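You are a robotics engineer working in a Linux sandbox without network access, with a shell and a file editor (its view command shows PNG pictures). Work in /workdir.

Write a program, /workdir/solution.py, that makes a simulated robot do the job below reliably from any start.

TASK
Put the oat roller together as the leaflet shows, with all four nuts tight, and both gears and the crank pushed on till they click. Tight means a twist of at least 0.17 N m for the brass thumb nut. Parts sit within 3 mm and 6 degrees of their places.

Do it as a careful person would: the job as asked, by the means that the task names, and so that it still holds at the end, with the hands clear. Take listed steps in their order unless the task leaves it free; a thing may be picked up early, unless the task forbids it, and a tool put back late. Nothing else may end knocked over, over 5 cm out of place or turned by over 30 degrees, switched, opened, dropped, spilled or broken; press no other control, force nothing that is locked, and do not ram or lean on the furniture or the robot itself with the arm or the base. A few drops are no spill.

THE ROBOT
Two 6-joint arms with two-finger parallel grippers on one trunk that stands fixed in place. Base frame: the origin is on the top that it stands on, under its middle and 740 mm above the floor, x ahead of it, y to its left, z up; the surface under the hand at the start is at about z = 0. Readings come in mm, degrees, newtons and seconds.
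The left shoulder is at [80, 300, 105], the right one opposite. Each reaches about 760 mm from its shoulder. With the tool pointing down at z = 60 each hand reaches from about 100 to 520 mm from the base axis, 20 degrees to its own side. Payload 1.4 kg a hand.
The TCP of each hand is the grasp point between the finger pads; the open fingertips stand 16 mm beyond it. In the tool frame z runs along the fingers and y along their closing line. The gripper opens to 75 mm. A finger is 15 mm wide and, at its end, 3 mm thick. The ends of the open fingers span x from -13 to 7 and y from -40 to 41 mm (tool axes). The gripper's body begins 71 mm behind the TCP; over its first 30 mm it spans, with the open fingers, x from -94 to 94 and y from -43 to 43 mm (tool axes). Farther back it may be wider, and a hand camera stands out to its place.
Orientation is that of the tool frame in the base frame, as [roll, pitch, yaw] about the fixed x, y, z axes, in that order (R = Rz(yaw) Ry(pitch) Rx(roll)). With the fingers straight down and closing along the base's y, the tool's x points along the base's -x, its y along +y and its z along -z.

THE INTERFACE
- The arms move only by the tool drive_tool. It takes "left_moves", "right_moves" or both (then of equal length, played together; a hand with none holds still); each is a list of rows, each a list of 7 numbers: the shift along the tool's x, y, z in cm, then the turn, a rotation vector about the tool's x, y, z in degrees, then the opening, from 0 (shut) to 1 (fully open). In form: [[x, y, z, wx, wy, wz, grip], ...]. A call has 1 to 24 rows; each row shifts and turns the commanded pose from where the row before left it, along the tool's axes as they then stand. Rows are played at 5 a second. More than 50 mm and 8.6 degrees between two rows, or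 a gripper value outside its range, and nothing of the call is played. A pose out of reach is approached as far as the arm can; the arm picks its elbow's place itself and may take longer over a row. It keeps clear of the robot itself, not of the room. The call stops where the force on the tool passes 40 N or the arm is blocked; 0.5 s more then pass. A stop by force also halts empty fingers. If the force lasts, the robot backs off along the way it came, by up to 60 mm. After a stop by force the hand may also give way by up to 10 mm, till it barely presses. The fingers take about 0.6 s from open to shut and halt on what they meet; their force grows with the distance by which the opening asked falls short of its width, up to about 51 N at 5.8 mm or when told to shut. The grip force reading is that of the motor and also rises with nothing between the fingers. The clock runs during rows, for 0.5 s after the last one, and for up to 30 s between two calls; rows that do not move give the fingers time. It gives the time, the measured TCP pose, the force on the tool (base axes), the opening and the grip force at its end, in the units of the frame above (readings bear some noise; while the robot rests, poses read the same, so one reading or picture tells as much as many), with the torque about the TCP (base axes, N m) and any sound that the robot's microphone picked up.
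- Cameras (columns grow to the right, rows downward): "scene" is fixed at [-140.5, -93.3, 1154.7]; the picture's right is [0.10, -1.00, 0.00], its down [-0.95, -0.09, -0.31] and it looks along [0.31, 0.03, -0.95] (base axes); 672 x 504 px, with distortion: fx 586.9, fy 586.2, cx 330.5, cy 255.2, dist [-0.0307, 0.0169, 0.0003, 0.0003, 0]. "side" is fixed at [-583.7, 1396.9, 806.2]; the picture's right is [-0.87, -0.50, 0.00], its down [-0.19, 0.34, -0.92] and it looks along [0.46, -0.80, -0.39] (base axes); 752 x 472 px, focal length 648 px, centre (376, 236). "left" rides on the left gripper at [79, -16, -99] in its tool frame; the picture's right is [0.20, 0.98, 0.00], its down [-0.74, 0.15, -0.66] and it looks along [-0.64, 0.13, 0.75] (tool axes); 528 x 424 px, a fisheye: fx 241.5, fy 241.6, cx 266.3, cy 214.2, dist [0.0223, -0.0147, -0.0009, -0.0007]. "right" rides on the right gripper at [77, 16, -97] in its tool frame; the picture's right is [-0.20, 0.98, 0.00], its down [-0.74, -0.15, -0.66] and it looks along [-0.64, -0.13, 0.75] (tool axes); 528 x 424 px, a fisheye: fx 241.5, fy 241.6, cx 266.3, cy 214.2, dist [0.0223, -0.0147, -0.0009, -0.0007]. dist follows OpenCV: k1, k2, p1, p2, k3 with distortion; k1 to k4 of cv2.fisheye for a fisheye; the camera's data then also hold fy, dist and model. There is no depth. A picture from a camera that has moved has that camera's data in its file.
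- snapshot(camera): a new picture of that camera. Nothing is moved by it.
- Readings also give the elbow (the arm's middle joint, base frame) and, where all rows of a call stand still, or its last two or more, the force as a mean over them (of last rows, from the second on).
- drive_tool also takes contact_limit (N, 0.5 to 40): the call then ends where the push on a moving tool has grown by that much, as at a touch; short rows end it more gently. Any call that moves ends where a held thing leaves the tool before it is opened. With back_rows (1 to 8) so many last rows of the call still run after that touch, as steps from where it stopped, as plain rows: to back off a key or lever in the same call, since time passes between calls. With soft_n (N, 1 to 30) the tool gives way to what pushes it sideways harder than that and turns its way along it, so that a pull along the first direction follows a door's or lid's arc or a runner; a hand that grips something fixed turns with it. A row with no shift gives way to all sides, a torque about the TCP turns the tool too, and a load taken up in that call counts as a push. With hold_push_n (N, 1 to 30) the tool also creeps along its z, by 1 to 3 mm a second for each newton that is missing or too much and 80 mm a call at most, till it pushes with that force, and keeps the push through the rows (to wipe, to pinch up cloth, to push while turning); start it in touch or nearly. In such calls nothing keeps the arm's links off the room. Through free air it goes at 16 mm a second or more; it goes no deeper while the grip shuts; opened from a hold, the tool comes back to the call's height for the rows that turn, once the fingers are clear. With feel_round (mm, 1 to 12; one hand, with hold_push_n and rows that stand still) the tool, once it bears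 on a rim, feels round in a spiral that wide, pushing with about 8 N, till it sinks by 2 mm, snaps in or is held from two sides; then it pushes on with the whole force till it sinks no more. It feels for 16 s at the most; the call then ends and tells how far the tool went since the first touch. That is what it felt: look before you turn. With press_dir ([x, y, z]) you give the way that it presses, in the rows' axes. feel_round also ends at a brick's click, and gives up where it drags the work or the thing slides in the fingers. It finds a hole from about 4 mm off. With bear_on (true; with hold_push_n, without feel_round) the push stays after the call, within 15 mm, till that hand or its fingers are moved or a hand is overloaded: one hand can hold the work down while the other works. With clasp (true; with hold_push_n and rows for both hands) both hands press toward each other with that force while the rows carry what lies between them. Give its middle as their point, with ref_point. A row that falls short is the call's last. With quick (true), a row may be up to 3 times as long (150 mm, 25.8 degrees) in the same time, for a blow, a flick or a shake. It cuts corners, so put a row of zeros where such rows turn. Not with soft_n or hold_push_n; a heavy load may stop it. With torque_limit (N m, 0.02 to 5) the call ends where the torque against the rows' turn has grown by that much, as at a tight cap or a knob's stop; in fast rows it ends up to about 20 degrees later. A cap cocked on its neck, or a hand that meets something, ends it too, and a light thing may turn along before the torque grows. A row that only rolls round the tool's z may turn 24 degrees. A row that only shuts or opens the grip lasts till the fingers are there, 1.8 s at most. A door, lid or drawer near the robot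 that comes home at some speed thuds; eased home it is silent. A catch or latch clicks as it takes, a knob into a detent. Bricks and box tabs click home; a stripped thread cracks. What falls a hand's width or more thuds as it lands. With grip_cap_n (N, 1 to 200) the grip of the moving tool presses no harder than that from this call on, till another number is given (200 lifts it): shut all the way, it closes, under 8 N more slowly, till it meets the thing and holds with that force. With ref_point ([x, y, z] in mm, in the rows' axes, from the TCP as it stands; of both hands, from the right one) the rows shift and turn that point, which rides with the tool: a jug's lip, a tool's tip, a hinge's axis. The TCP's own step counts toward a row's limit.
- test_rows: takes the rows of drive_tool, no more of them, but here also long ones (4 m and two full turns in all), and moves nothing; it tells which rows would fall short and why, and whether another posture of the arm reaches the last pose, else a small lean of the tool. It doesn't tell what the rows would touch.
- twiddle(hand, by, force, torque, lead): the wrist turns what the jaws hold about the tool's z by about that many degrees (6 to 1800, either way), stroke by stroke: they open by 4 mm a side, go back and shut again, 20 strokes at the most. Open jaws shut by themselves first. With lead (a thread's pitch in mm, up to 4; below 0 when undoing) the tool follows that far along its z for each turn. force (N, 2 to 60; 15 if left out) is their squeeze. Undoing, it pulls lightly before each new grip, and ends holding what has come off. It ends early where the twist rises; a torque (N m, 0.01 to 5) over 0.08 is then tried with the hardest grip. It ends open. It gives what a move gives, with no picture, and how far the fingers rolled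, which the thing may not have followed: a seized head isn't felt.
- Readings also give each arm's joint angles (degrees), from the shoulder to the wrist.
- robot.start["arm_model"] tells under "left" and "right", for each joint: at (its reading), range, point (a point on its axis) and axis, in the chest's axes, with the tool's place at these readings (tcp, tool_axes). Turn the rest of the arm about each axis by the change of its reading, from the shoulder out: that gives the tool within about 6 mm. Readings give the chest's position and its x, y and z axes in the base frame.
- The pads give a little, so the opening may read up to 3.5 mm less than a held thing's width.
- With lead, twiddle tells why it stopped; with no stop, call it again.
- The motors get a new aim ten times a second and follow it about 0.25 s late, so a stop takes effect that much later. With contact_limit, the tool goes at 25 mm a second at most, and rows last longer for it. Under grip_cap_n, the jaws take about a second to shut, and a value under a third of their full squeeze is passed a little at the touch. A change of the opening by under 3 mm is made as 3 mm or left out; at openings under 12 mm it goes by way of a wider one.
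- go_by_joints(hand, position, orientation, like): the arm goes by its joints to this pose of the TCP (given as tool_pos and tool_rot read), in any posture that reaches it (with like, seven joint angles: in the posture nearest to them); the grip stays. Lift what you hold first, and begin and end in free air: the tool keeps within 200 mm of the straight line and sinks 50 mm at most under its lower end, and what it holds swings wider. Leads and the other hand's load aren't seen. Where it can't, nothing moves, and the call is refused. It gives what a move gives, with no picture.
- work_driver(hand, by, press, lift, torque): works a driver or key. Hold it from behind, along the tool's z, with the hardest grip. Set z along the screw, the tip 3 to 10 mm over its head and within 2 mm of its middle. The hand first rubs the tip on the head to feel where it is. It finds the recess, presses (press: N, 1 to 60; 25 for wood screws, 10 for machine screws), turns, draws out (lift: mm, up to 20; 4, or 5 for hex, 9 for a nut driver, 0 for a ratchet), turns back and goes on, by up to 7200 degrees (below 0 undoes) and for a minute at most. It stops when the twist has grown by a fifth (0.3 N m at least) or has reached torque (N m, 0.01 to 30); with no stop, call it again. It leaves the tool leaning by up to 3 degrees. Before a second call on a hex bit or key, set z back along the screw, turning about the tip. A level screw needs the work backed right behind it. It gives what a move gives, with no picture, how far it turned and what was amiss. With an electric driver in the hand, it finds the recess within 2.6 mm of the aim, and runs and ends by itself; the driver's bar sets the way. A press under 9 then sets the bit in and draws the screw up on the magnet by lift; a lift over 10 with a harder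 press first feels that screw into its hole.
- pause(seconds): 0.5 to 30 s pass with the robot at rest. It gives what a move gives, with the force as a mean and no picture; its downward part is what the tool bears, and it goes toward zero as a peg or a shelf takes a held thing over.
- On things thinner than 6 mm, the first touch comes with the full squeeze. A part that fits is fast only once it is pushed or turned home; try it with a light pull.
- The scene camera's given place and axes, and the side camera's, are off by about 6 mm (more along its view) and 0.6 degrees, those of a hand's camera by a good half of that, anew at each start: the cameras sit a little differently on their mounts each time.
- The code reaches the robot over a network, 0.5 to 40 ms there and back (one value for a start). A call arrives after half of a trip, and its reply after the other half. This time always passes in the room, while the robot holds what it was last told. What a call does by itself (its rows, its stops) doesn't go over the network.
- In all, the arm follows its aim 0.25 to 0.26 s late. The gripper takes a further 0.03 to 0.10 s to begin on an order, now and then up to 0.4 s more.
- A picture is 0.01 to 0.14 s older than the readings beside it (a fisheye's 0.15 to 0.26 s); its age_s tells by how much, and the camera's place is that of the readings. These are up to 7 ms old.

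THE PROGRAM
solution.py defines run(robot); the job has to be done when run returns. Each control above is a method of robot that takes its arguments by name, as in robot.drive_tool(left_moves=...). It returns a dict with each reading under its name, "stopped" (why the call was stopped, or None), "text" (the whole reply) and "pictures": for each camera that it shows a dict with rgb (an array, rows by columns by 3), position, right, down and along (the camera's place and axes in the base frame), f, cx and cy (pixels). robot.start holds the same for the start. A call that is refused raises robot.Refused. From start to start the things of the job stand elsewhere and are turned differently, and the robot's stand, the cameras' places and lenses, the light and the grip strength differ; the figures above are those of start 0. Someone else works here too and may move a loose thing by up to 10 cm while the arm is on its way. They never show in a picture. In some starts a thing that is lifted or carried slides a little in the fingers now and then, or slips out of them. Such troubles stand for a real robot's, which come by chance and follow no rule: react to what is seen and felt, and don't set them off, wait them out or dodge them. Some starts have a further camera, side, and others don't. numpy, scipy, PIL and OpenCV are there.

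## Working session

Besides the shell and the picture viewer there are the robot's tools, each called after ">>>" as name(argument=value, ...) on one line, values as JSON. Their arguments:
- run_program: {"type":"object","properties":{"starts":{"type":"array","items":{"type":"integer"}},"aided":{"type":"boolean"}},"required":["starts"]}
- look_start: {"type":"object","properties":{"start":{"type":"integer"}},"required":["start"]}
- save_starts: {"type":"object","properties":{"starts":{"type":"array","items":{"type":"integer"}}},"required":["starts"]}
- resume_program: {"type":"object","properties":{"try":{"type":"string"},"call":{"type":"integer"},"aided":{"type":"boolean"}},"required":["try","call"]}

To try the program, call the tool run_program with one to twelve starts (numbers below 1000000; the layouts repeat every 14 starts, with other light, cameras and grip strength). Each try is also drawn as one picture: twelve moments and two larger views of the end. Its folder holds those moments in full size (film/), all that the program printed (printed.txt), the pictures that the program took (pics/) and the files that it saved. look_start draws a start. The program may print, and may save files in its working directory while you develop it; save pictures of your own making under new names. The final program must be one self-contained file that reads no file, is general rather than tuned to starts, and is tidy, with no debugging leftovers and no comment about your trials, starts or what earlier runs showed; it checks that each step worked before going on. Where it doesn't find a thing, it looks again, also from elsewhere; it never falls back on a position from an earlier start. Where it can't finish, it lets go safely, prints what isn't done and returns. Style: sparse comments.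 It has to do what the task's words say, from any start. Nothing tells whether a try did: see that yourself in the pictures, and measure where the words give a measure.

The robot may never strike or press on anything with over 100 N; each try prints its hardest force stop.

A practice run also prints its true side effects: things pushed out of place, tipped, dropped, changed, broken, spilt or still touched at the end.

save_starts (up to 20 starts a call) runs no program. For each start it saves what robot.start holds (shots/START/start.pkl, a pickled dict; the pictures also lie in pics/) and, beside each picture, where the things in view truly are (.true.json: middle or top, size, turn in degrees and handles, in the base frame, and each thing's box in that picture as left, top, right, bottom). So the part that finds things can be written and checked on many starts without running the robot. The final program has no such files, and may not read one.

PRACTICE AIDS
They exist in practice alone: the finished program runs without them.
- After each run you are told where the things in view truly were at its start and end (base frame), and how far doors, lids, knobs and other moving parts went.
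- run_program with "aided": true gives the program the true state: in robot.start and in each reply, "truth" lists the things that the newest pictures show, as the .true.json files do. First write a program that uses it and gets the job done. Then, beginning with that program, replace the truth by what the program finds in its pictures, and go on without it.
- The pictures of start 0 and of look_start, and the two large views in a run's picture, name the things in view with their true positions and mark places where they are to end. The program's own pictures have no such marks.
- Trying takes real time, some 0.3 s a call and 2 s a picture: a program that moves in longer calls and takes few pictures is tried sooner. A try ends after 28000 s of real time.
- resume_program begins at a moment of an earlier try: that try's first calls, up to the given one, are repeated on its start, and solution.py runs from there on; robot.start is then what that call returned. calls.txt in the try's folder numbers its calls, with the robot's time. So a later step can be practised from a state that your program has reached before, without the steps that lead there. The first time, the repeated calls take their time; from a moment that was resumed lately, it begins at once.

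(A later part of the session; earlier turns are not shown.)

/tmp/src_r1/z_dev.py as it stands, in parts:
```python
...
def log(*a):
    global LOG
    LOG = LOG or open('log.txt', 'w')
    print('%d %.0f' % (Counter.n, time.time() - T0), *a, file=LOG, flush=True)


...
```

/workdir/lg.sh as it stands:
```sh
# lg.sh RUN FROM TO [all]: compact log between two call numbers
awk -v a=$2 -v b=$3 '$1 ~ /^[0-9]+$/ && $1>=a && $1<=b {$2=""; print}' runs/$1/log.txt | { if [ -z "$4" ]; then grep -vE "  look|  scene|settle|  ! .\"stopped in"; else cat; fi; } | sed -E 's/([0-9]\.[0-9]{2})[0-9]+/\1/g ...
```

>>> run_program(starts=[63,77,91], aided=true)

```text
start 63: the program ran to its end; ended at 181 s after 75 calls; force stops 4, the hardest at 40 N; side effects: none; picture: runs/023_start63/film.png
truly, at the start (base frame, mm): oat roller base middle [703.0, -115.0, 62.0], turned 42.0 degrees; side frame middle [320.0, -213.0, 41.0], turned -88.0 degrees; bearing bar middle [345.0, 214.0, 11.0], turned -18.0 degrees; side frame middle [148.0, 1.0, 41.0], turned -143.0 degrees; bearing bar middle [-65.0, 127.0, 11.0], turned 33.0 degrees; fluted roller middle [557.0, -321.0, 26.0], turned -112.0 degrees; black roller middle [573.0, -262.0, 26.0], turned -112.0 degrees; oat hopper middle [424.0, -101.0, 38.0], turned 121.0 degrees; hopper lid middle [693.0, -438.0, 17.0], turned -46.0 degrees; flake box middle [449.0, 107.0, 20.0], turned -144.0 degrees; brass gear middle [456.0, -215.0, 6.0], turned -83.0 degrees; white gear middle [357.0, -358.0, 6.0], turned -174.0 degrees; roller crank middle [573.0, -528.0, 11.0], turned 38.0 degrees; brass thumb nut middle [114.0, -108.0, 8.0], turned 134.0 degrees; brass thumb nut middle [235.0, -122.0, 8.0], turned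 141.0 degrees; brass thumb nut middle [323.0, -55.0, 8.0], turned 141.0 degrees
truly, at the end (base frame, mm): oat roller base middle [700.0, -79.0, 62.0], turned 24.0 degrees; side frame middle [320.0, -213.0, 41.0], turned -88.0 degrees; bearing bar middle [345.0, 214.0, 11.0], turned -18.0 degrees; side frame middle [148.0, 1.0, 41.0], turned -143.0 degrees; bearing bar middle [-65.0, 127.0, 11.0], turned 33.0 degrees; fluted roller middle [557.0, -321.0, 26.0], turned -112.0 degrees; black roller middle [573.0, -262.0, 26.0], turned -112.0 degrees; oat hopper middle [424.0, -101.0, 38.0], turned 121.0 degrees; hopper lid middle [693.0, -438.0, 17.0], turned -46.0 degrees; flake box middle [449.0, 107.0, 20.0], turned -144.0 degrees; brass gear middle [456.0, -215.0, 6.0], turned -83.0 degrees; white gear middle [357.0, -358.0, 6.0], turned -174.0 degrees; roller crank middle [573.0, -528.0, 11.0], turned 38.0 degrees; brass thumb nut middle [114.0, -108.0, 8.0], turned 134.0 degrees; brass thumb nut middle [235.0, -122.0, 8.0], turned 141.0 degrees; brass thumb nut middle [323.0, -55.0, 8.0], turned 141.0 degrees

start 77: the program ran to its end; ended at 141 s after 54 calls; force stops 2, the hardest at 40 N; side effects: none; picture: runs/023_start77/film.png
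truly, at the start (base frame, mm): oat roller base middle [703.0, -115.0, 62.0], turned 42.0 degrees; side frame middle [320.0, -213.0, 41.0], turned -88.0 degrees; bearing bar middle [345.0, 214.0, 11.0], turned -18.0 degrees; side frame middle [148.0, 1.0, 41.0], turned -143.0 degrees; bearing bar middle [-65.0, 127.0, 11.0], turned 33.0 degrees; fluted roller middle [557.0, -321.0, 26.0], turned -112.0 degrees; black roller middle [573.0, -262.0, 26.0], turned -112.0 degrees; oat hopper middle [424.0, -101.0, 38.0], turned 121.0 degrees; hopper lid middle [693.0, -438.0, 17.0], turned -46.0 degrees; flake box middle [449.0, 107.0, 20.0], turned -144.0 degrees; brass gear middle [456.0, -215.0, 6.0], turned -83.0 degrees; white gear middle [357.0, -358.0, 6.0], turned -174.0 degrees; roller crank middle [573.0, -528.0, 11.0], turned 38.0 degrees; brass thumb nut middle [114.0, -108.0, 8.0], turned 134.0 degrees; brass thumb nut middle [235.0, -122.0, 8.0], turned 141.0 degrees; brass thumb nut middle [323.0, -55.0, 8.0], turned 141.0 degrees
truly, at the end (base frame, mm): oat roller base middle [702.0, -95.0, 62.0], turned 31.0 degrees; side frame middle [320.0, -213.0, 41.0], turned -88.0 degrees; bearing bar middle [345.0, 214.0, 11.0], turned -18.0 degrees; side frame middle [148.0, 1.0, 41.0], turned -143.0 degrees; bearing bar middle [-65.0, 127.0, 11.0], turned 33.0 degrees; fluted roller middle [557.0, -321.0, 26.0], turned -112.0 degrees; black roller middle [573.0, -262.0, 26.0], turned -112.0 degrees; oat hopper middle [424.0, -101.0, 38.0], turned 121.0 degrees; hopper lid middle [693.0, -438.0, 17.0], turned -46.0 degrees; flake box middle [449.0, 107.0, 20.0], turned -144.0 degrees; white gear middle [357.0, -358.0, 6.0], turned -174.0 degrees; roller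 crank middle [573.0, -528.0, 11.0], turned 38.0 degrees; brass thumb nut middle [114.0, -108.0, 8.0], turned 134.0 degrees; brass thumb nut middle [235.0, -122.0, 8.0], turned 141.0 degrees; brass thumb nut middle [323.0, -55.0, 8.0], turned 141.0 degrees; brass thumb nut middle [164.0, 114.0, 8.0], turned -136.0 degrees

start 91: the program ran to its end; ended at 181 s after 80 calls; force stops 1, the hardest at 40 N; side effects: none; picture: runs/023_start91/film.png
truly, at the start (base frame, mm): oat roller base middle [703.0, -115.0, 62.0], turned 42.0 degrees; side frame middle [320.0, -213.0, 41.0], turned -88.0 degrees; bearing bar middle [345.0, 214.0, 11.0], turned -18.0 degrees; side frame middle [148.0, 1.0, 41.0], turned -143.0 degrees; bearing bar middle [-65.0, 127.0, 11.0], turned 33.0 degrees; fluted roller middle [557.0, -321.0, 26.0], turned -112.0 degrees; black roller middle [573.0, -262.0, 26.0], turned -112.0 degrees; oat hopper middle [424.0, -101.0, 38.0], turned 121.0 degrees; hopper lid middle [693.0, -438.0, 17.0], turned -46.0 degrees; flake box middle [449.0, 107.0, 20.0], turned -144.0 degrees; brass gear middle [456.0, -215.0, 6.0], turned -83.0 degrees; white gear middle [357.0, -358.0, 6.0], turned -174.0 degrees; roller crank middle [573.0, -528.0, 11.0], turned 38.0 degrees; brass thumb nut middle [114.0, -108.0, 8.0], turned 134.0 degrees; brass thumb nut middle [235.0, -122.0, 8.0], turned 141.0 degrees; brass thumb nut middle [323.0, -55.0, 8.0], turned 141.0 degrees
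truly, at the end (base frame, mm): oat roller base middle [682.0, -106.0, 62.0], turned 40.0 degrees; side frame middle [320.0, -213.0, 41.0], turned -88.0 degrees; bearing bar middle [345.0, 214.0, 11.0], turned -18.0 degrees; side frame middle [148.0, 1.0, 41.0], turned -143.0 degrees; bearing bar middle [-65.0, 127.0, 11.0], turned 33.0 degrees; fluted roller middle [557.0, -321.0, 26.0], turned -112.0 degrees; black roller middle [573.0, -262.0, 26.0], turned -112.0 degrees; oat hopper middle [424.0, -101.0, 38.0], turned 121.0 degrees; hopper lid middle [693.0, -438.0, 17.0], turned -46.0 degrees; flake box middle [449.0, 107.0, 20.0], turned -144.0 degrees; brass gear middle [456.0, -215.0, 6.0], turned -83.0 degrees; white gear middle [357.0, -358.0, 6.0], turned -174.0 degrees; roller crank middle [573.0, -528.0, 11.0], turned 38.0 degrees; brass thumb nut middle [114.0, -108.0, 8.0], turned 134.0 degrees; brass thumb nut middle [235.0, -122.0, 8.0], turned 141.0 degrees; brass thumb nut middle [323.0, -55.0, 8.0], turned 141.0 degrees
```

```bash
cd /workdir; for s in 63 77 91; do echo == $s; W=170 sh lg.sh 023_start$s 14 200 | grep -v "PICK\|find\|CHECK" ; done
```

```text
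== 63
18  VARIANT -60 25 0 reach 611.75
28  q [16.5 37.44 78.92 2.53 83.53 -4.43]
29  lift 12 at [1.77 0.18 4.77] F [-0.45 -0.64 -7.14] 7 T [0.06 0.12 0. ] rot [ 0.2 -0.27 0.26] 5.8
30  lift 18 at [ 2.98 -0.04 7.65] F [ -7.78 0.37 -18.12] 20 T [-0.14 -0.09 0.01] rot [ 0.19 -0.47 0.37] 5.8
31  lift 25 at [ 8.13 2.92 15.3 ] F [ 1.41 0.06 -20.68] 21 T [0.15 0.13 0.06] rot [ 1.34 -2.64 0.67] 5.8
32  pull 5 at [ 7.09 4.57 14.13] F [ 11.58 0.14 -18.9 ] 22 T [0.11 0.03 0.09] rot [ 1.32 -3.36 0.81] 5.8
33  pull 10 at [ 6.23 5.36 14.56] F [ 22.37 2.27 -17.8 ] 29 T [-0.16 0.21 -0.03] rot [ 1.12 -4.29 1.22] 5.8
34  ! [' the force on the tool passed its limit at 40 N (the readings are from after the stop); the commanded pose is now the measured one']
34  pull 15 at [2.86 6.57 3.46] F [ 9.38 1.18 -8. ] 12 T [-0.03 -0.13 0.01] rot [ 0.81 -3.82 1.88] 5.8
38  moved [0.94 4.24 0.03] -3.84
38  VARIANT -60 33 0 reach 614.98
45  q [16.01 38.56 76.8 4. 77.42 -7.86]
47  lift 16 at [ 2.66 -0.18 7.28] F [ -4.11 0.11 -14.82] 15 T [-0.02 -0.14 -0.04] rot [ 0.18 -0.78 0.21] 5.8
48  lift 24 at [ 8.46 3.04 14.04] F [ 0.11 -0.01 -20.85] 21 T [0.11 0.13 0. ] rot [ 1.11 -3.05 0.43] 5.8
49  lift 33 at [19.43 4.42 32.54] F [ -0.06 -0.14 -24.61] 25 T [0.35 0.15 0.04] rot [ 2. -7.41 0.11] 5.8
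50  pull 5 at [20.02 6.64 34.56] F [ 22.58 1.32 -19.2 ] 30 T [ 0.12 0.23 -0.14] rot [ 2.4 -8.87 0.93] 5.8
51  ! [' the force on the tool passed its limit at 40 N (the readings are from after the stop); the commanded pose is now the measured one']
51  pull 10 at [ 7.27 15. 5.57] F [ 2.31 3.28 -9.5 ] 10 T [-0.41 -0.13 0.04] rot [ 2.05 -4.32 3.31] 5.8
55  moved [ 3.8 10.38 0.01] -7.57
55  VARIANT -45 33 0 reach 623.44
66  q [20.04 55.5 36.89 41.38 87.17 -2.32]
68  lift 16 at [1.98 0.88 6.1 ] F [ 0.1 -0.7 -12.31] 12 T [0.05 0.23 0.07] rot [-0.01 -0.61 -0.07] 5.8
69  lift 24 at [ 6.87 4.37 10.31] F [ 2.48 -0.27 -19.59] 20 T [ 0.18 -0. 0.04] rot [ 0.61 -1.97 0.14] 5.8
70  ! [' the force on the tool passed its limit at 40 N (the readings are from after the stop); the commanded pose is now the measured one']
70  lift 33 at [13.82 18.38 4.79] F [ 12.11 1.92 -19.46] 23 T [-0.51 0.08 -0.05] rot [ 2.11 -3.47 2.94] 5.8
71  ! [' the force on the tool passed its limit at 40 N (the readings are from after the stop); the commanded pose is now the measured one']
71  pull 5 at [ 7.78 17.13 5.03] F [ -5.3 2.48 -11.5 ] 13 T [-0.35 -0.23 0.03] rot [ 2.2 -3.05 2.98] 5.8
75  moved [ 2.46 15.83 0. ] -6.96
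== 77
18  VARIANT -72 25 0 reach 612.18
26  q [ 13.35 35.31 92.5 -20.17 70.84 -7.46]
28  lift 12 at [1.68 0.51 6.19] F [ -5.28 -0.94 -11.16] 12 T [-0.04 -0.03 -0.05] rot [-0.02 -0.44 0.23] 5.8
29  lift 18 at [2.9 1.98 8.89] F [ -2.03 -0.31 -15.56] 16 T [-0.09 0.12 -0.07] rot [ 0.14 -1.14 0.45] 5.8
30  lift 25 at [ 6.86 3.05 17.02] F [ 4.68 -0.48 -22.43] 23 T [0.2 0.16 0.05] rot [ 1.05 -2.75 0.4 ] 5.8
31  pull 5 at [ 5.83 4.31 16.57] F [ 13.67 -1.32 -23.8 ] 27 T [ 0.13 0.12 -0.03] rot [ 1.06 -3.85 0.66] 5.8
32  ! [' the force on the tool passed its limit at 40 N (the readings are from after the stop); the commanded pose is now the measured one']
32  pull 10 at [1.89 2.49 3.28] F [13.5 1.01 -6.7 ] 15 T [0.05 0.18 0.07] rot [ 0.71 -2.67 0.24] 5.8
36  moved [0.74 0.44 0.02] -2.36
36  VARIANT -60 25 55 reach 614.33
42  q [15.19 38.51 76.83 4.15 75.72 -8.76]
44  lift 12 at [1.79 2.06 5.57] F [-10.23 -1.3 -13.66] 17 T [-0.08 -0.34 0. ] rot [ 0.25 -0.13 0.55] 5.8
45  lift 18 at [3.2 4.51 8.26] F [ 0.01 -1.74 -15.49] 16 T [-0.14 0.16 -0.02] rot [ 0.43 -1.02 0.77] 5.8
46  lift 25 at [10.09 10.05 17.08] F [ -5.49 -1.13 -23.11] 24 T [ 0.13 0.14 -0.07] rot [ 1.89 -3.43 1.49] 5.6
47  pull 5 at [10.69 14.87 17.17] F [ 3.87 -1.74 -22.9 ] 23 T [ 0.1 0.16 -0.02] rot [ 1.88 -4.17 1.55] 5.6
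48  pull 10 at [10.24 20. 16.76] F [ 25.29 0.01 -20.7 ] 33 T [-0.21 0.12 -0.21] rot [ 1.76 -4.93 1.95] 5.8
49  pull 15 at [10.54 22.82 15.13] F [ 24.23 -0.42 -21.5 ] 32 T [-0.15 0.1 -0.03] rot [ 1.55 -5.41 2.24] 5.8
50  ! [' the force on the tool passed its limit at 40 N (the readings are from after the stop); the commanded pose is now the measured one']
50  pull 20 at [ 8.42 22.86 3.71] F [10.85 0.83 -9.1 ] 14 T [0.08 0.08 0.06] rot [ 0.98 -4.22 1.88] 5.8
54  moved [ 3.89 13.82 0. ] -8.84
54  Traceback (most recent call last):
== 91
20  VARIANT -45 25 55 reach 611.41
31  q [18.33 50.98 45.41 37.88 92.78 3.09]
32  lift 12 at [1.61 2.8 4.21] F [ -9.68 -1.47 -15.36] 18 T [-0.06 -0.21 -0.04] rot [ 0.48 -0.22 0.2 ] 5.7
33  lift 18 at [2.59 4.23 6.51] F [ -7.71 -1.91 -20.16] 22 T [-0.17 -0.11 -0.06] rot [ 0.67 -0.73 0.31] 5.7
34  lift 25 at [ 9.19 11.57 13.53] F [ -6.8 -1.22 -22.89] 24 T [ 0.04 0.05 -0.04] rot [ 1.74 -2.59 1.16] 5.7
35  pull 5 at [ 8.48 15.64 10.83] F [ 21.61 1.73 -12.7 ] 25 T [-0.26 0.1 -0.07] rot [ 1.51 -3.09 1.26] 5.7
36  pull 10 at [ 8.38 17.99 10.9 ] F [ 19.53 -0.8 -14.3 ] 24 T [-0.14 0.11 0.05] rot [ 1.21 -3.59 1.28] 5.7
37  pull 15 at [ 8.09 19.14 11.74] F [ 26.55 0.11 -12.1 ] 29 T [-0.12 0.2 0.06] rot [ 0.89 -4.4 0.91] 5.7
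38  pull 20 at [ 8.14 19.87 12.04] F [ 28.2 -2.13 -12.9 ] 31 T [0.02 0.08 0.11] rot [ 0.52 -5.01 0.45] 5.7
39  ! [' the force on the tool passed its limit at 40 N (the readings are from after the stop); the commanded pose is now the measured one']
39  pull 25 at [ 5.84 17.91 3.4 ] F [ 2.54 -0.93 -11. ] 11 T [-0.05 0.1 -0.08] rot [-0.34 -4.09 -0.4 ] 5.7
43  moved [ 2.99 10.3 0.02] -5.99
43  VARIANT -72 31 0 reach 620.25
50  q [ 13.96 37.15 89.42 -18.6 67.15 -8.87]
52  lift 15 at [2.03 0.61 8.37] F [ -4.44 -1.22 -16.85] 17 T [-0.02 -0.19 0.04] rot [ 0. -0.79 0.06] 5.7
53  lift 23 at [ 5.63 1.43 15.12] F [ -1.17 -0.37 -21.83] 22 T [0.18 0.2 0.02] rot [ 0.74 -2.6 -0.23] 5.7
54  ! [' the arm was blocked; the commanded pose is now the measured one']
54  lift 31 at [0.36 0.54 3.15] F [-2.85 1.29 -4.5 ] 5 T [-0.28 0.05 0.01] rot [ 0.5 0.33 -0.3 ] 5.7
56  ! [' the arm was blocked; the commanded pose is now the measured one']
56  pull 5 at [-1.24 -1.13 3.43] F [-2.74 1.98 -4.3 ] 5 T [-0.43 0.05 -0.04] rot [ 1.05 -0.66 -0.52] 5.7
60  moved [-0.48 -0.38 0.01] -1.25
60  VARIANT -60 18 0 reach 620.13
66  q [ 15.53 40.55 73.53 6.16 71.19 -12.05]
67  lift 9 at [1.37 0.36 3.91] F [ -3.9 0.1 -11.65] 12 T [ 0.06 -0.15 -0.01] rot [ 0.17 -0.15 -0.03] 5.7
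68  lift 13 at [ 1.63 -0.13 5.82] F [ 0.79 -0.31 -10.45] 10 T [-0.1 0.01 -0.05] rot [ 0.3 -0.1 0.03] 5.7
69  lift 18 at [2.48 0.39 7.42] F [ -5.89 -0.36 -16.37] 17 T [-0.07 -0.17 -0.08] rot [ 0.46 -0.58 0.15] 5.7
70  pull 5 at [1.98 0.8 8.76] F [ 12.66 -1.33 -14.6 ] 19 T [-0.02 0.2 0.05] rot [ 0.44 -1.46 0.24] 5.7
71  pull 10 at [ 1.81 0.8 10.32] F [ 22.15 -1.38 -17.1 ] 28 T [0.16 0.01 0.11] rot [ 0.37 -2.71 0.2 ] 5.7
72  pull 15 at [ 1.13 0.75 11.19] F [ 25.67 -1.5 -19.1 ] 32 T [ 0.18 -0. 0.08] rot [ 0.36 -4.16 0.16] 5.7
73  pull 20 at [-2.85 0.8 11.51] F [ 24.31 -0.46 -20.3 ] 32 T [ 0.21 -0.17 0.1 ] rot [ 0.3 -4.53 0.11] 5.7
74  pull 25 at [-10.08 0.43 11.08] F [ 20.01 -1.56 -19.7 ] 28 T [ 0.17 -0.23 0.12] rot [ 0.22 -4.01 -0.03] 5.7
75  pull 30 at [-17.01 -0.58 10.46] F [ 13. -0.91 -20.2 ] 24 T [ 0.22 -0.07 0.08] rot [ 0.16 -3.27 -0.6 ] 5.7
80  moved [-19.68 -0.99 0.01] 4.55
```

```bash
cd /workdir; for s in 43 50; do echo == $s; grep -E "MISFIT|PRESS| push |TROUBLE" runs/022_start$s/log.txt | awk '{$2="";print}' | sed -E 's/([0-9]\.[0-9]{2})[0-9]+/\1/g' | cut -c1-130 | head -48; done; echo; grep -h "TRUTH base" runs/022_start43/log.txt | cut -c1-200; grep -hE "slipped|TRUTH differs" runs/022_start*/log.txt | cut -c1-150 | sort | uniq -c | sort -rn | head -8
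```

```text
== 43
18  TROUBLE Trouble('the right arm was stopped on its way: stopped in row 12 (right hand): the arm was blocked; the commanded pose
20  TROUBLE Trouble('the right arm was stopped on its way: stopped in row 4 (right hand): the arm was blocked; the commanded pose 
126  MISFIT frame 0.79 [0.9 1.9 0.3 0.4] [-0.1 0.3 0.3 -0.2 -1.9 0.9]
178  MISFIT frame 0.58 [1.3 3. 0.1 0.6] [ 0.1 -0.1 -0.6 -1.3 2.7 1.3]
178  PRESS frame left 1.25 [ 0.14 -0.16 -0.98] 1.27
183  push 5 F 5.0 [-1.68 1.47 4.96] [-0.01 -0.01 0. ] off [-0.91 1.3 0. ] 0.4 False
184  push 10 F 8.6 [-1.09 0.61 8.58] [-0.01 -0.04 0. ] off [-0.8 1.63 -0.31] 0.4 False
187  MISFIT frame 0.84 [0.5 1.4 0.1 0.1] [-0. -0.1 -0. -1.3 0.6 0.5]
217  MISFIT box 0.67 [4.1 0. 1.9 2. ] [-0. -1.9 -0.7 0. 0. 4.1]
217  TROUBLE Trouble('the box does not sit right')
243  MISFIT box 0.7 [-4.4 4.1 6.9 6.9] [ 0.1 6.9 -0.3 -4.1 0.4 -4.4]
243  TROUBLE Trouble('the box does not sit right')
258  TROUBLE Trouble('no clear way for the left arm')
260  TROUBLE Trouble('no clear way for the left arm')
261  TROUBLE Trouble('no clear way for the left arm')
295  TROUBLE Trouble('no clear way for the left arm')
297  TROUBLE Trouble('no clear way for the left arm')
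298  TROUBLE Trouble('no clear way for the left arm')
337  MISFIT box 0.8 [0.4 1.2 0.1 0.6] [ 0. 0.1 0.6 0.6 -1. 0.4]
359  MISFIT black roller 0.65 [-1.5 0.9 0.5 0.5] [-0.1 0.1 0.5 -0.9 -0.3 -1.5]
387  MISFIT fluted roller 0.76 [0.2 1. 0.6 0.7] [ 0.3 -0.5 -0.4 -0.9 0.3 -0.2]
411  MISFIT bar 0.94 [1.9 0.7 0.2 0.8] [-0.2 -0.1 -0.8 -0.7 -0.3 1.9]
436  MISFIT bar 0.84 [2.3 0.5 0.7 0.8] [ 0.3 -0.6 -0.4 0.2 0.5 2.3]
436  PRESS bar left 1.36 [ 0.14 -0.16 -0.98] 2.26
440  push 5 F 9.1 [0.66 0.36 9.06] [ 0.08 -0.03 0.04] off [-1.99 1.98 -0.63] 0.3 False
441  push 10 F 9.2 [-0.61 0.67 9.18] [ 0.04 -0.09 -0.03] off [-2.25 2.66 -1.07] 0.8 False
444  MISFIT bar 0.82 [0.5 0.9 0.8 1.2] [-0.6 0.5 -0.9 -0.5 -0.8 0.5]
447  TROUBLE Trouble('no clear way for the right arm')
448  TROUBLE Trouble('no clear way for the right arm')
449  TROUBLE Trouble('no clear way for the right arm')
450  TROUBLE Trouble('no clear way for the right arm')
451  TROUBLE Trouble('no clear way for the right arm')
452  TROUBLE Trouble('no clear way for the right arm')
531  TROUBLE Trouble('the brass gear is not where it was')
604  TROUBLE Trouble('no clear way for the left arm')
657  TROUBLE Trouble('no clear way for the left arm')
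674  TROUBLE Trouble('no clear way for the left arm')
866  TROUBLE Trouble('the brass gear cannot be brought to its place')
1008  TROUBLE Trouble('no clear way for the right arm')
== 50
131  MISFIT frame 0.79 [1.5 2.3 0.3 0.3] [-0.2 0.2 0.1 1.4 -1.9 1.5]
169  MISFIT frame 0.8 [1.4 1.9 0.2 1.1] [-0.1 -0.1 -1.1 0.1 1.9 1.4]
222  MISFIT box 0.78 [1.2 1.4 0.9 0.9] [-0.9 -0. -0. 0.9 1.1 1.2]
247  MISFIT fluted roller 0.73 [1.5 1. 0.2 0.5] [-0.4 0.2 -0. 0.3 -1. 1.5]
272  MISFIT black roller 0.82 [0.8 1.2 0.8 0.8] [ 0.2 0.7 0.5 -1.1 -0.7 0.7]
301  MISFIT bar 0.92 [7.6 0.7 0.5 0.5] [ 0.4 0.1 0. 0.3 -0.6 7.6]
301  PRESS bar right 1.43 [ 0.16 0.13 -0.98] 7.63
305  push 5 F 7.6 [1.52 0.22 7.58] [-0.12 0.06 -0.01] off [-3.72 -2.93 -0.26] 1.1 False
306  push 10 F 9.3 [-0.9 -0.89 9.28] [-0.06 -0.05 -0.02] off [-4.41 -3.47 -1.16] 1.5 False
309  MISFIT bar 0.79 [1.4 1.2 0.5 1. ] [ 0.3 0.4 -0.8 0.3 -1.1 1.4]
335  MISFIT bar 0.92 [1.4 1.5 0.2 0.3] [ 0.2 0.1 0.2 -1.4 0.1 1.4]
448  push 6 F 23.9 [ -7.57 -22.64 6.7 ] [-0.01 -0.01 -0.04] off [-4.16 -5.58 -1.16] 1.3 False
449  push 12 F 21.2 [ -6.54 -20.17 2.9 ] [-0.09 0.03 0.07] off [-3. -3.09 -3.36] 1.4 False
450  push 18 F 24.2 [-11.79 -21.52 2.11] [-0.06 0.01 0.07] off [-2.87 -2.16 -3.32] 1.3 False
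451  push 24 F 26.1 [-12.67 -23.23 -0.83] [-0.07 -0.03 0.02] off [-0.88 -0.43 -2.98] 1.3 False
452  push 30 F 30.3 [ -7.91 -29.33 0.5 ] [-0.27 0.11 0.07] off [ 0.06 0.7 -2.48] 1.1 False
456  MISFIT white gear 0.31
458  MISFIT white gear 0.56 [-1.9 13.2 0.8 0.9] [ 0.6 -0.4 0.4 4.9 -12.3 -1.9]
458  TROUBLE Trouble('the white gear does not sit right')
460  TROUBLE Trouble('the white gear cannot be reached')
462  TROUBLE Trouble('the white gear cannot be reached')
464  TROUBLE Trouble('the white gear cannot be reached')
466  TROUBLE Trouble('the white gear cannot be reached')
468  TROUBLE Trouble('the white gear cannot be reached')
519  push 6 F 3.0 [ 1.53 -3.64 -1.74] [0.01 0.02 0.01] off [-2.8 1.88 1.05] 0.7 False
520  push 12 F 5.6 [-2.1 -5.2 -0.95] [-0.09 0.03 -0.11] off [-2.97 2.43 0.77] 0.9 False
521  push 18 F 8.7 [-1.29 -8.73 -3.34] [-0.04 0.02 -0.12] off [-2.53 3.07 1.39] 1.2 False
522  push 24 F 13.8 [ -4.06 -13.22 -2.47] [-0.14 0.01 -0.13] off [-3.07 5.18 1.26] 1.7 True
526  MISFIT brass gear 0.77 [0.8 1.3 0.8 0.8] [ 0.2 0.7 -0.1 -1.3 -0.1 0.8]
598  MISFIT crank 0.24
600  MISFIT crank 0.22
601  TROUBLE Trouble('the crank does not sit right')
641  MISFIT crank 0.31
643  MISFIT crank 0.48 [ 9.2 0.6 2.6 40.8] [-40.7 -0. 2.6 9.2 0.5 -0.3]
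643  PRESS crank right 1.41 [ 0.31 0.93 -0.21] 9.23
647  push 8 F 2.7 [ 1.17 -3.27 2.69] [-0.31 0.19 0.03] off [-0.5 2.36 2.3 ] 0.9 False
648  push 16 F 2.1 [ 0.08 -2.22 4.61] [-0.54 0.3 0.13] off [-1.28 4.28 1.87] 1.1 False
649  push 24 F -0.1 [-0.51 0.26 3.75] [-0.26 0.09 0.07] off [-2.41 6.71 2.02] 1.5 False
650  push 32 F 3.0 [ 1.08 -3.49 3.5 ] [-0.36 0.2 0.1 ] off [-2.7 8.63 1.92] 1.7 False
651  push 40 F 6.6 [-2.62 -6.13 5.59] [-0.46 0.24 0.04] off [-3.2 10.06 2.04] 2.1 False
652  push 48 F 15.5 [ -1.73 -15.75 2.43] [-0.44 0.22 0.02] off [-3.3 11.26 2.11] 1.9 False
655  MISFIT crank 0.18
657  MISFIT crank 0.34
658  PRESS crank right 1.48 [ 0.29 0.87 -0.41] 4.61
662  push 8 F 0.0 [ 0.04 -0.04 0.5 ] [-0.02 0.02 0.01] off [-0.28 1.79 3.61] 1.3 False
663  push 16 F 1.1 [ 1.63 -1.68 -0.95] [-0.02 0.01 0. ] off [-2.11 5.47 5.02] 2.2 False
664  push 24 F 0.0 [-0.41 0.09 0.39] [-0.01 -0.02 -0.01] off [-2.36 9.58 10.19] 3.4 False
665  push 32 F 2.7 [ 0.7 -3.03 -0.13] [-0.03 0.01 0.03] off [-1.24 11.78 15.23] 4.7 False

127 1173 TRUTH base [309.  79.] -76 fra[46.1 -1.2 61. ]0
188 1465 TRUTH base [309.  79.] -76 fra[46.1 -1.2 61. ]0 fra[-44.6  -1.2  61. ]-180
338 2239 TRUTH base [309.  79.] -76 box[  0.5 -10.4  40. ]1
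360 2354 TRUTH base [309.  79.] -76 bla[ 6.8 14.8 96. ]90
388 2469 TRUTH base [309.  79.] -76 flu[ 12.4 -16.5  96. ]90
412 2522 TRUTH base [309.  79.] -76 bar[-39.3  -0.5 113. ]-1
445 2635 TRUTH base [309.  79.] -76 bar[ 39.3   0.5 113. ]179 bar[-39.3  -0.5 113. ]-1
      1 718 3496   TRUTH differs ['crank [ 344. -249.]']
      1 689 3416   TRUTH differs ['crank [ 344. -249.]']
      1 687 3412   TRUTH differs ['crank [ 344. -249.]']
      1 658 3309   TRUTH differs ['crank [ 344. -249.]']
      1 601 3127   TRUTH differs ['crank [ 301. -318.]']
      1 534 3581   TRUTH differs ['brass gear [67. 84.]']
      1 533 3580   TRUTH differs ['brass gear [67. 84.]']
      1 365 2170   TRUTH differs ['brass gear [ 823. -403.]']
```

```bash
cd /workdir; grep -n -B14 -A12 "slipped" runs/022_start47/log.txt | grep -v "scene\|settle" | awk '{$2="";print}' | sed -E 's/([0-9]\.[0-9]{2})[0-9]+/\1/g' | cut -c1-220 | head -40; python3 - <<'EOF'
import glob,re,numpy as np
# jumps of the in-hand estimate
for f in sorted(glob.glob('/workdir/runs/022_start*/log.txt')):
    last=None;kind=None
    for l in open(f):
        w=l.split()
        if len(w)>3 and w[2]=='PICK': kind=' '.join(w[3:5]); last=None
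        if ' in hand ' in l:
            v=np.array(l.split('[')[1].split(']')[0].split(),float)
            d=v-(last if last is not None else 0)
            if np.linalg.norm(d[3:])>2.5 or np.linalg.norm(d[:3])>5: print(f[-15:-8],w[0],kind,'first' if last is None else '',np.round(d,1),l.split(']')[1][:6])
            last=v
EOF
```

```text
89-103  TRUTH base [322. -45.] -84 fra[46.2 -0.8 61. ]0 fra[-47.3 -0.1 61. ]-180
90-103  STEP OK fit frame clock 211.1
92-104  FETCH box [] [0.8, 0.9, 1.0]
93-104  RELAY box [328. 193. 20.] 12 16 [ 19. 122.]
94-104  PICK box left [328. 203. -0.] tool z [-0. -0. -1.] x [ 0.03 1. -0. ] centre [ 0. -70.5 22. ] cost 0.0 0.74 6
95-107  look left pic107 [0.8 0.4] bas37 hop60 fra78 box76 bra92 nut88 nut93 nut97 F68
96-109  look left pic109 [0.8 0. ] bas35 hop63 fra88 box74 bra91 nut92 nut88 nut97 F83
98-111  closed 18.7 for 18.8 rel [ 0.1 -0.1 -0.1 0.1 0.5 -0.7]
99-113  look left pic113 [0.3 0. ] bas47 hop65 box73 bra92 nut85 nut86 nut95
100-113  in hand [-0.3 -0.3 0.2 0.7 -0.2 -0.6] 0.75 F [-0.24 0.27 -1.78] [-0.04 -0.03 -0.04]
101-113  CARRY box 0.3 tool z [ 0.01 0. -1. ]
102-114  ! ['stopped in row 14 (left hand): the held thing left the tool; the commanded pose is now the measured one']
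103:114  TROUBLE Trouble('the box slipped out of the fingers')
105-116  TRUTH differs ['box [ 94. 131.]']
106-116  GONE box True None [55. 81. -0.]
108-117  TRUTH differs ['box [ 94. 131.]']
109-117  find box --
110-119  look left pic119 [0.6 0.2] bas63 fra80 fra79 bra94 nut94 nut87 F80
111-119  find box [ 92. 133.] 5 0.33
112-119  FETCH box [1.8, 2.5] [0.8, 0.9, 0.9]
113-119  PICK box right [ 92. 133. 0.] tool z [-0.06 0.64 -0.77] x [ 0.07 -0.76 -0.64] centre [ 0. -74.5 23. ] cost 1.03 1.81 6
114-122  look right pic122 [0.9 0.3] bas78 fra60 box67 nut55 nut77 nut56 F78
115-124  look right pic124 [0.6 0.1] bas70 fra87 box65 nut56 nut70 nut66 F73
start42 290 box right first [-0.  -3.9 -0.1 -3.4 -0.1 -0. ]  0.521
start42 291 box right  [-2.4 -3.7 -1.4  2.4  1.2 -5.1]  0.606
start43 231 box left  [-0.8  0.7 -0.9  1.6 -0.6 -2.6]  0.712
start43 260 box left  [ 2.1 -1.   1.2 -1.9  0.1  1.9]  0.638
start43 299 box left  [ 0.3 -4.8  0.3  2.6  0.2  0.2]  0.842
start43 1000 brass gear  [-2.1 -2.8  2.6  2.1  0.1 -1.4]  0.605
start46 221 box right  [-1.1  2.3 -0.9  2.  -0.4 -2.1]  0.714
start47 176 box left first [-1.7 -0.4 -0.3 -2.3 -0.5  3.8]  0.673
start47 178 box left  [ 2.   2.7  1.2  5.8  0.4 -0.8]  0.742
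start47 180 box left  [ 0.4  0.1  0.4 -3.5  0.  -1.9]  0.757
start47 206 box right first [-0.2 -0.6  0.5 -5.9 -0.2 -4.9]  0.877
start47 208 box right  [-0.1 -0.9  0.   1.2  0.1 -2.2]  0.740
start50 735 lid right  [ 3.2 -1.7 -0.6 -2.3  1.1  1.9]  0.613
start50 737 lid right  [-2.6  1.2  0.7  3.6  0.7 -3.2]  0.637
start50 747 lid right  [-3.   0.4  0.4 -4.9 -2.   3.4]  0.662
start50 749 lid right  [ 2.4 -0.8 -0.5  3.8  0.4 -2.2]  0.494
start52 327 box left first [ 0.7  0.2  0.7  0.7 -0.2 -2.5]  0.633
start52 348 box left  [ 0.2 -5.   0.3  2.3  0.1 -0.8]  0.596
start52 351 box left  [ 0.9  3.5  0.5 -0.6 -0.1 -2.9]  0.670
```

```bash
cd /workdir; W=260 sh lg.sh 022_start43 16 24; echo ...; W=200 sh lg.sh 022_start43 243 262 | cut -c1-200; echo ...; W=200 sh lg.sh 022_start43 445 470;  grep -l "brass gear \[ 823" runs/022*/log.txt; sed -n 16,22p runs/022_start43/calls.txt | cut -c1-300
```

```text
16  find base [340. 233.] -125 0.34 leaflet [738. 205.] -39 1.00 lid [ 215. -252.] 66 1.00 hopper [333. -79.] 122 1.00 frame [647. 373.] -40 0.65 frame [527. 160.] -132 0.51 cradle [139. 58.] -138 0.57 fluted roller [119. 80.] -138 1.00 black roller [159. 35.]
16  STEP OK survey clock 60.7
17  ROUTE 5.7 [86, 41] from [ 340.08 232.88 -124.93] to [ 374.55 120.71 -159.75] 2.2 1.6 ['box']
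17  RELAY box [453. 39. 20.] 14 0 [ 504. -104.]
17  PICK box right [452. 29. 0.] tool z [ 0.06 0.5 -0.87] x [-0.11 -0.86 -0.5 ] centre [-26.8 0. 35.5] cost 0.9 1.5 6
18  ! ['the right forearm leant on something, up to 19 N', ' the arm was blocked; the commanded pose is now the measured one']
18  TROUBLE Trouble('the right arm was stopped on its way:  the arm was blocked; the commanded pose is now the measured one')
19  ROUTE 6.3 [77, 24, 88] from [ 340.06 232.84 -124.93] to [322.54 55.49 -93.23] 1.8 1.7 ['hopper']
19  RELAY hopper [333. -80. 38.] 16 0 [ 460. -144.]
19  PICK hopper right [333. -80. 0.] tool z [ 0.42 0.27 -0.87] x [-0.73 -0.46 -0.5 ] centre [52.5 0. 71.5] cost 0.5 1.29 6
20  ! ['the right forearm leant on something, up to 10 N', ' the arm was blocked; the commanded pose is now the measured one']
20  TROUBLE Trouble('the right arm was stopped on its way:  the arm was blocked; the commanded pose is now the measured one')
21  ROUTE 5.3 [77, 73] from [ 340.05 232.83 -124.93] to [300.25 76. -71.93] 3.3 3.3 []
21  PICK base left [340. 233. -0.] tool z [ 0.21 -0.15 -0.97] x [-0.79 0.55 -0.26] centre [ 39. -42. 100.] cost 0.07 1.84 6
...
243  MISFIT box 0.7 [-4.4 4.1 6.9 6.9] [ 0.1 6.9 -0.3 -4.1 0.4 -4.4]
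243  TROUBLE Trouble('the box does not sit right')
245  FETCH box [3.0] [0.7, 0.8, 1.2]
245  PICK box left [307. 87. 15.] tool z [ 0.23 0.17 -0.96] x [0.94 0.21 0.26] centre [ 0. -70.5 22. ] cost 0.07 2.99 6
256  closed 18.6 for 18.8 rel [ 0. -0.1 0. 0.1 -0.1 -0.1]
258  in hand [0.8 0.6 0.2 0.6 0. 1.8] 0.67 F [ 0.16 0. -2.14] [-0.01 0.07 -0.01]
258  CARRY box 0.7 tool z [ 0.26 0.08 -0.96]
258  TROUBLE Trouble('no clear way for the left arm')
260  in hand [ 2.9 -0.4 1.4 -1.3 0.1 3.7] 0.63 F [-0.31 1.39 -1.86] [-0.02 0.07 0. ]
260  CARRY box 2.0 tool z [ 0.21 0.21 -0.95]
260  TROUBLE Trouble('no clear way for the left arm')
261  in hand [ 4.5 -0.1 1.7 -1.5 0.1 3.7] 0.64 F [-0.31 1.39 -1.86] [-0.02 0.07 0. ]
261  CARRY box 2.2 tool z [ 0.21 0.24 -0.95]
261  TROUBLE Trouble('no clear way for the left arm')
262  in hand [ 5.1 0.1 1.8 -1.5 0. 3.8] 0.65 F [-0.31 1.39 -1.86] [-0.02 0.07 0. ]
262  CARRY box 2.4 tool z [ 0.21 0.25 -0.94]
...
445  TRUTH base [309. 79.] -76 bar[ 39.3 0.5 113. ]179 bar[-39.3 -0.5 113. ]-1
445  STEP OK fit bar clock 988.9
446  FETCH white gear [] [5.3, 5.4, 5.5]
446  RELAY white gear [ -57. -102. 6.] 15 3 None
446  RELAY white gear [ -57. -102. 6.] 15 0 [172. -96.]
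446  PICK white gear right [ -57. -102. -0.] tool z [-0. 0. -1.] x [ 0.87 -0.5 -0. ] centre [0. 0. 9.] cost 0.3 0.87 6
447  TROUBLE Trouble('no clear way for the right arm')
448  FETCH white gear [] [5.3, 5.4, 5.5]
448  RELAY white gear [ -57. -102. 6.] 15 3 None
448  RELAY white gear [ -57. -102. 6.] 15 0 [172. -96.]
448  PICK white gear right [ -57. -102. -0.] tool z [-0. 0. -1.] x [ 0.87 -0.5 -0. ] centre [0. 0. 7.5] cost 0.0 0.9 6
448  TROUBLE Trouble('no clear way for the right arm')
449  FETCH white gear [] [5.2, 5.4, 5.5]
449  RELAY white gear [ -57. -102. 6.] 15 3 None
449  RELAY white gear [ -57. -102. 6.] 15 0 [172. -96.]
449  PICK white gear right [ -57. -102. -0.] tool z [ 0.18 0.18 -0.97] x [0.68 0.68 0.26] centre [0. 0. 9.] cost 0.37 1.07 6
449  TROUBLE Trouble('no clear way for the right arm')
450  FETCH white gear [] [5.3, 5.4, 5.5]
450  RELAY white gear [ -57. -102. 6.] 15 3 None
450  RELAY white gear [ -57. -102. 6.] 15 0 [172. -96.]
450  PICK white gear right [ -57. -102. -0.] tool z [ 0.25 0.43 -0.87] x [-0.43 -0.75 -0.5 ] centre [0. 0. 9.] cost 0.6 1.48 6
450  TROUBLE Trouble('no clear way for the right arm')
451  FETCH white gear [] [5.3, 5.4, 5.5]
451  RELAY white gear [ -57. -102. 6.] 15 3 None
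451  RELAY white gear [ -57. -102. 6.] 15 0 [196. -96.]
451  PICK white gear right [ -57. -102. -0.] tool z [ 0.43 0.25 -0.87] x [0.75 0.43 0.5 ] centre [0. 0. 9.] cost 0.6 1.63 6
451  TROUBLE Trouble('no clear way for the right arm')
452  FETCH white gear [] [5.3, 5.4, 5.5]
452  RELAY white gear [ -57. -102. 6.] 15 3 None
452  RELAY white gear [ -57. -102. 6.] 15 0 [196. -96.]
452  PICK white gear right [ -57. -102. -0.] tool z [-0. 0. -1.] x [ 0.87 -0.5 -0. ] centre [0. 0. 9.] cost 1.1 1.67 6
452  TROUBLE Trouble('no clear way for the right arm')
452  STEP FAILED fit white gear ~~~~~~~~~^^^^^^^^^^^^^^^^^
453  FETCH brass gear [] [4.6, 4.6, 5.4]
453  RELAY brass gear [48. 94. 6.] 15 3 None
453  RELAY brass gear [48. 94. 6.] 15 0 [172. -96.]
453  PICK brass gear right [48. 94. -0.] tool z [-0.13 0.22 -0.97] x [ 0.48 -0.84 -0.26] centre [0. 0. 9.] cost 0.37 1.01 6
459  closed 25.6 for 27.5 rel [-0.2 -0.1 -0.3 0.1 -0.5 -0.2]
461  in hand [-0.1 -1.7 -0. 1. 0.1 0.9] 0.62 F [-0.18 0.47 -1.97] [-0.02 -0.02 -0.03]
461  CARRY brass gear 0.8 tool z [ 0.25 0.14 -0.96]
463  in hand [ 0. -2.4 -0.1 0.7 0.2 1.6] 0.69 F [0.57 1.3 0.3 ] [0.02 0.02 0.02]
469  FETCH brass gear [] [4.6, 4.6, 5.4]
469  RELAY brass gear [172. -95. 6.] 16 3 None
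469  RELAY brass gear [172. -95. 6.] 16 0 [-20. 120.]
469  PICK brass gear right [172. -95. -0.] tool z [ 0.13 0.22 -0.97] x [-0.48 -0.84 -0.26] centre [0. 0. 9.] cost 0.37 0.98 6
runs/022_start50/log.txt
16 60.8 s snapshot
17 60.8 s snapshot
18 67.6 s drive_tool
19 68.1 s snapshot
20 72.1 s drive_tool
21 72.3 s snapshot
22 77.8 s drive_tool
```

```bash
cd /workdir; ls runs/022_start43/pics | head -30 | tr '\n' ' '; grep -h "leant\|blocked" runs/02[23]_start*/log.txt | cut -c1-150 | grep "  !" | sed -E 's/^[0-9]+ [0-9]+//' | sort | uniq -c; grep -c "leant" runs/022*/log.txt; sed -n 1,20p runs/022_start43/log.txt | cut -c1-330 | grep -v "look\|scene"
```

```text
000_left.json 000_left.png 000_right.json 000_right.png 000_scene.json 000_scene.png 000_side.json 000_side.png 004_scene.json 004_scene.png 007_left.json 007_left.png 009_left.json 009_left.png 012_left.json 012_left.png 016_right.json 016_right.png 019_right.json 019_right.png 022_right.json 022_right.png 024_scene.json 024_scene.png 027_scene.json 027_scene.png 029_scene.json 029_scene.png 033_left.json 033_left.png       1     ! ['stopped in row 10 (right hand): the arm was blocked; the commanded pose is now the measured one']
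      1     ! ['stopped in row 12 (right hand): the arm was blocked; the commanded pose is now the measured one']
      1     ! ['the right forearm leant on something, up to 10 N', 'stopped in row 4 (right hand): the arm was blocked; the commanded pose is now the me
      1     ! ['the right forearm leant on something, up to 19 N', 'stopped in row 12 (right hand): the arm was blocked; the commanded pose is now the m
runs/022_start42/log.txt:0
runs/022_start43/log.txt:2
runs/022_start46/log.txt:0
runs/022_start47/log.txt:0
runs/022_start48/log.txt:0
runs/022_start49/log.txt:0
runs/022_start50/log.txt:0
runs/022_start51/log.txt:0
runs/022_start52/log.txt:0
runs/022_start53/log.txt:0
runs/022_start54/log.txt:0
runs/022_start55/log.txt:0
0 1 cwd /workdir/runs/022_start43 2
3 63 find base [340. 242.] -125 0.45 leaflet [740. 211.] -40 1.00 lid [ 214. -243.] 65 1.00 hopper [332. -74.] 121 1.00 frame [649. 381.] -40 0.58 frame [529. 168.] -133 0.61 cradle [140.  67.] -138 0.50 fluted roller [120.  90.] -138 1.00 black roller [160.  45.] -138 1.00 box [451.  38.] 173 0.12 crank [ 46. -88.] -125 1.00 ba
16 471 find base [340. 233.] -125 0.34 leaflet [738. 205.] -39 1.00 lid [ 215. -252.] 66 1.00 hopper [333. -79.] 122 1.00 frame [647. 373.] -40 0.65 frame [527. 160.] -132 0.51 cradle [139.  58.] -138 0.57 fluted roller [119.  80.] -138 1.00 black roller [159.  35.] -138 1.00 box [450.  29.] 172 0.44 crank [ 47. -97.] -126 1.00 
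16 471 STEP OK survey clock 60.7
17 691 ROUTE 5.7 [86, 41] from [ 340.08  232.88 -124.93] to [ 374.55  120.71 -159.75] 2.2 1.6 ['box']
17 692 RELAY box [453.  39.  20.] 14 0 [ 504. -104.]
17 692 PICK box right [452.  29.   0.] tool z [ 0.06  0.5  -0.87] x [-0.11 -0.86 -0.5 ] centre [-26.8   0.   35.5] cost 0.9 1.5 6
18 698    ! ['the right forearm leant on something, up to 19 N', 'stopped in row 12 (right hand): the arm was blocked; the commanded pose is now the measured one']
18 698 TROUBLE Trouble('the right arm was stopped on its way: stopped in row 12 (right hand): the arm was blocked; the commanded pose is now the measured one') 
19 702 ROUTE 6.3 [77, 24, 88] from [ 340.06  232.84 -124.93] to [322.54  55.49 -93.23] 1.8 1.7 ['hopper']
19 703 RELAY hopper [333. -80.  38.] 16 0 [ 460. -144.]
```

```bash
cd /workdir; python3 - <<'EOF'
import cv2,numpy as np
ims=[cv2.imread('runs/022_start43/pics/%s_scene.png'%n) for n in ('024','027','029')]
cv2.imwrite('/tmp/m.png',np.hstack(ims))
EOF
grep -n "was blocked" runs/022_start*/log.txt | grep "  !" | cut -c1-120
```

```text
runs/022_start43/log.txt:16:18 698    ! ['the right forearm leant on something, up to 19 N', 'stopped in row 12 (right h
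runs/022_start43/log.txt:22:20 708    ! ['the right forearm leant on something, up to 10 N', 'stopped in row 4 (right ha
```

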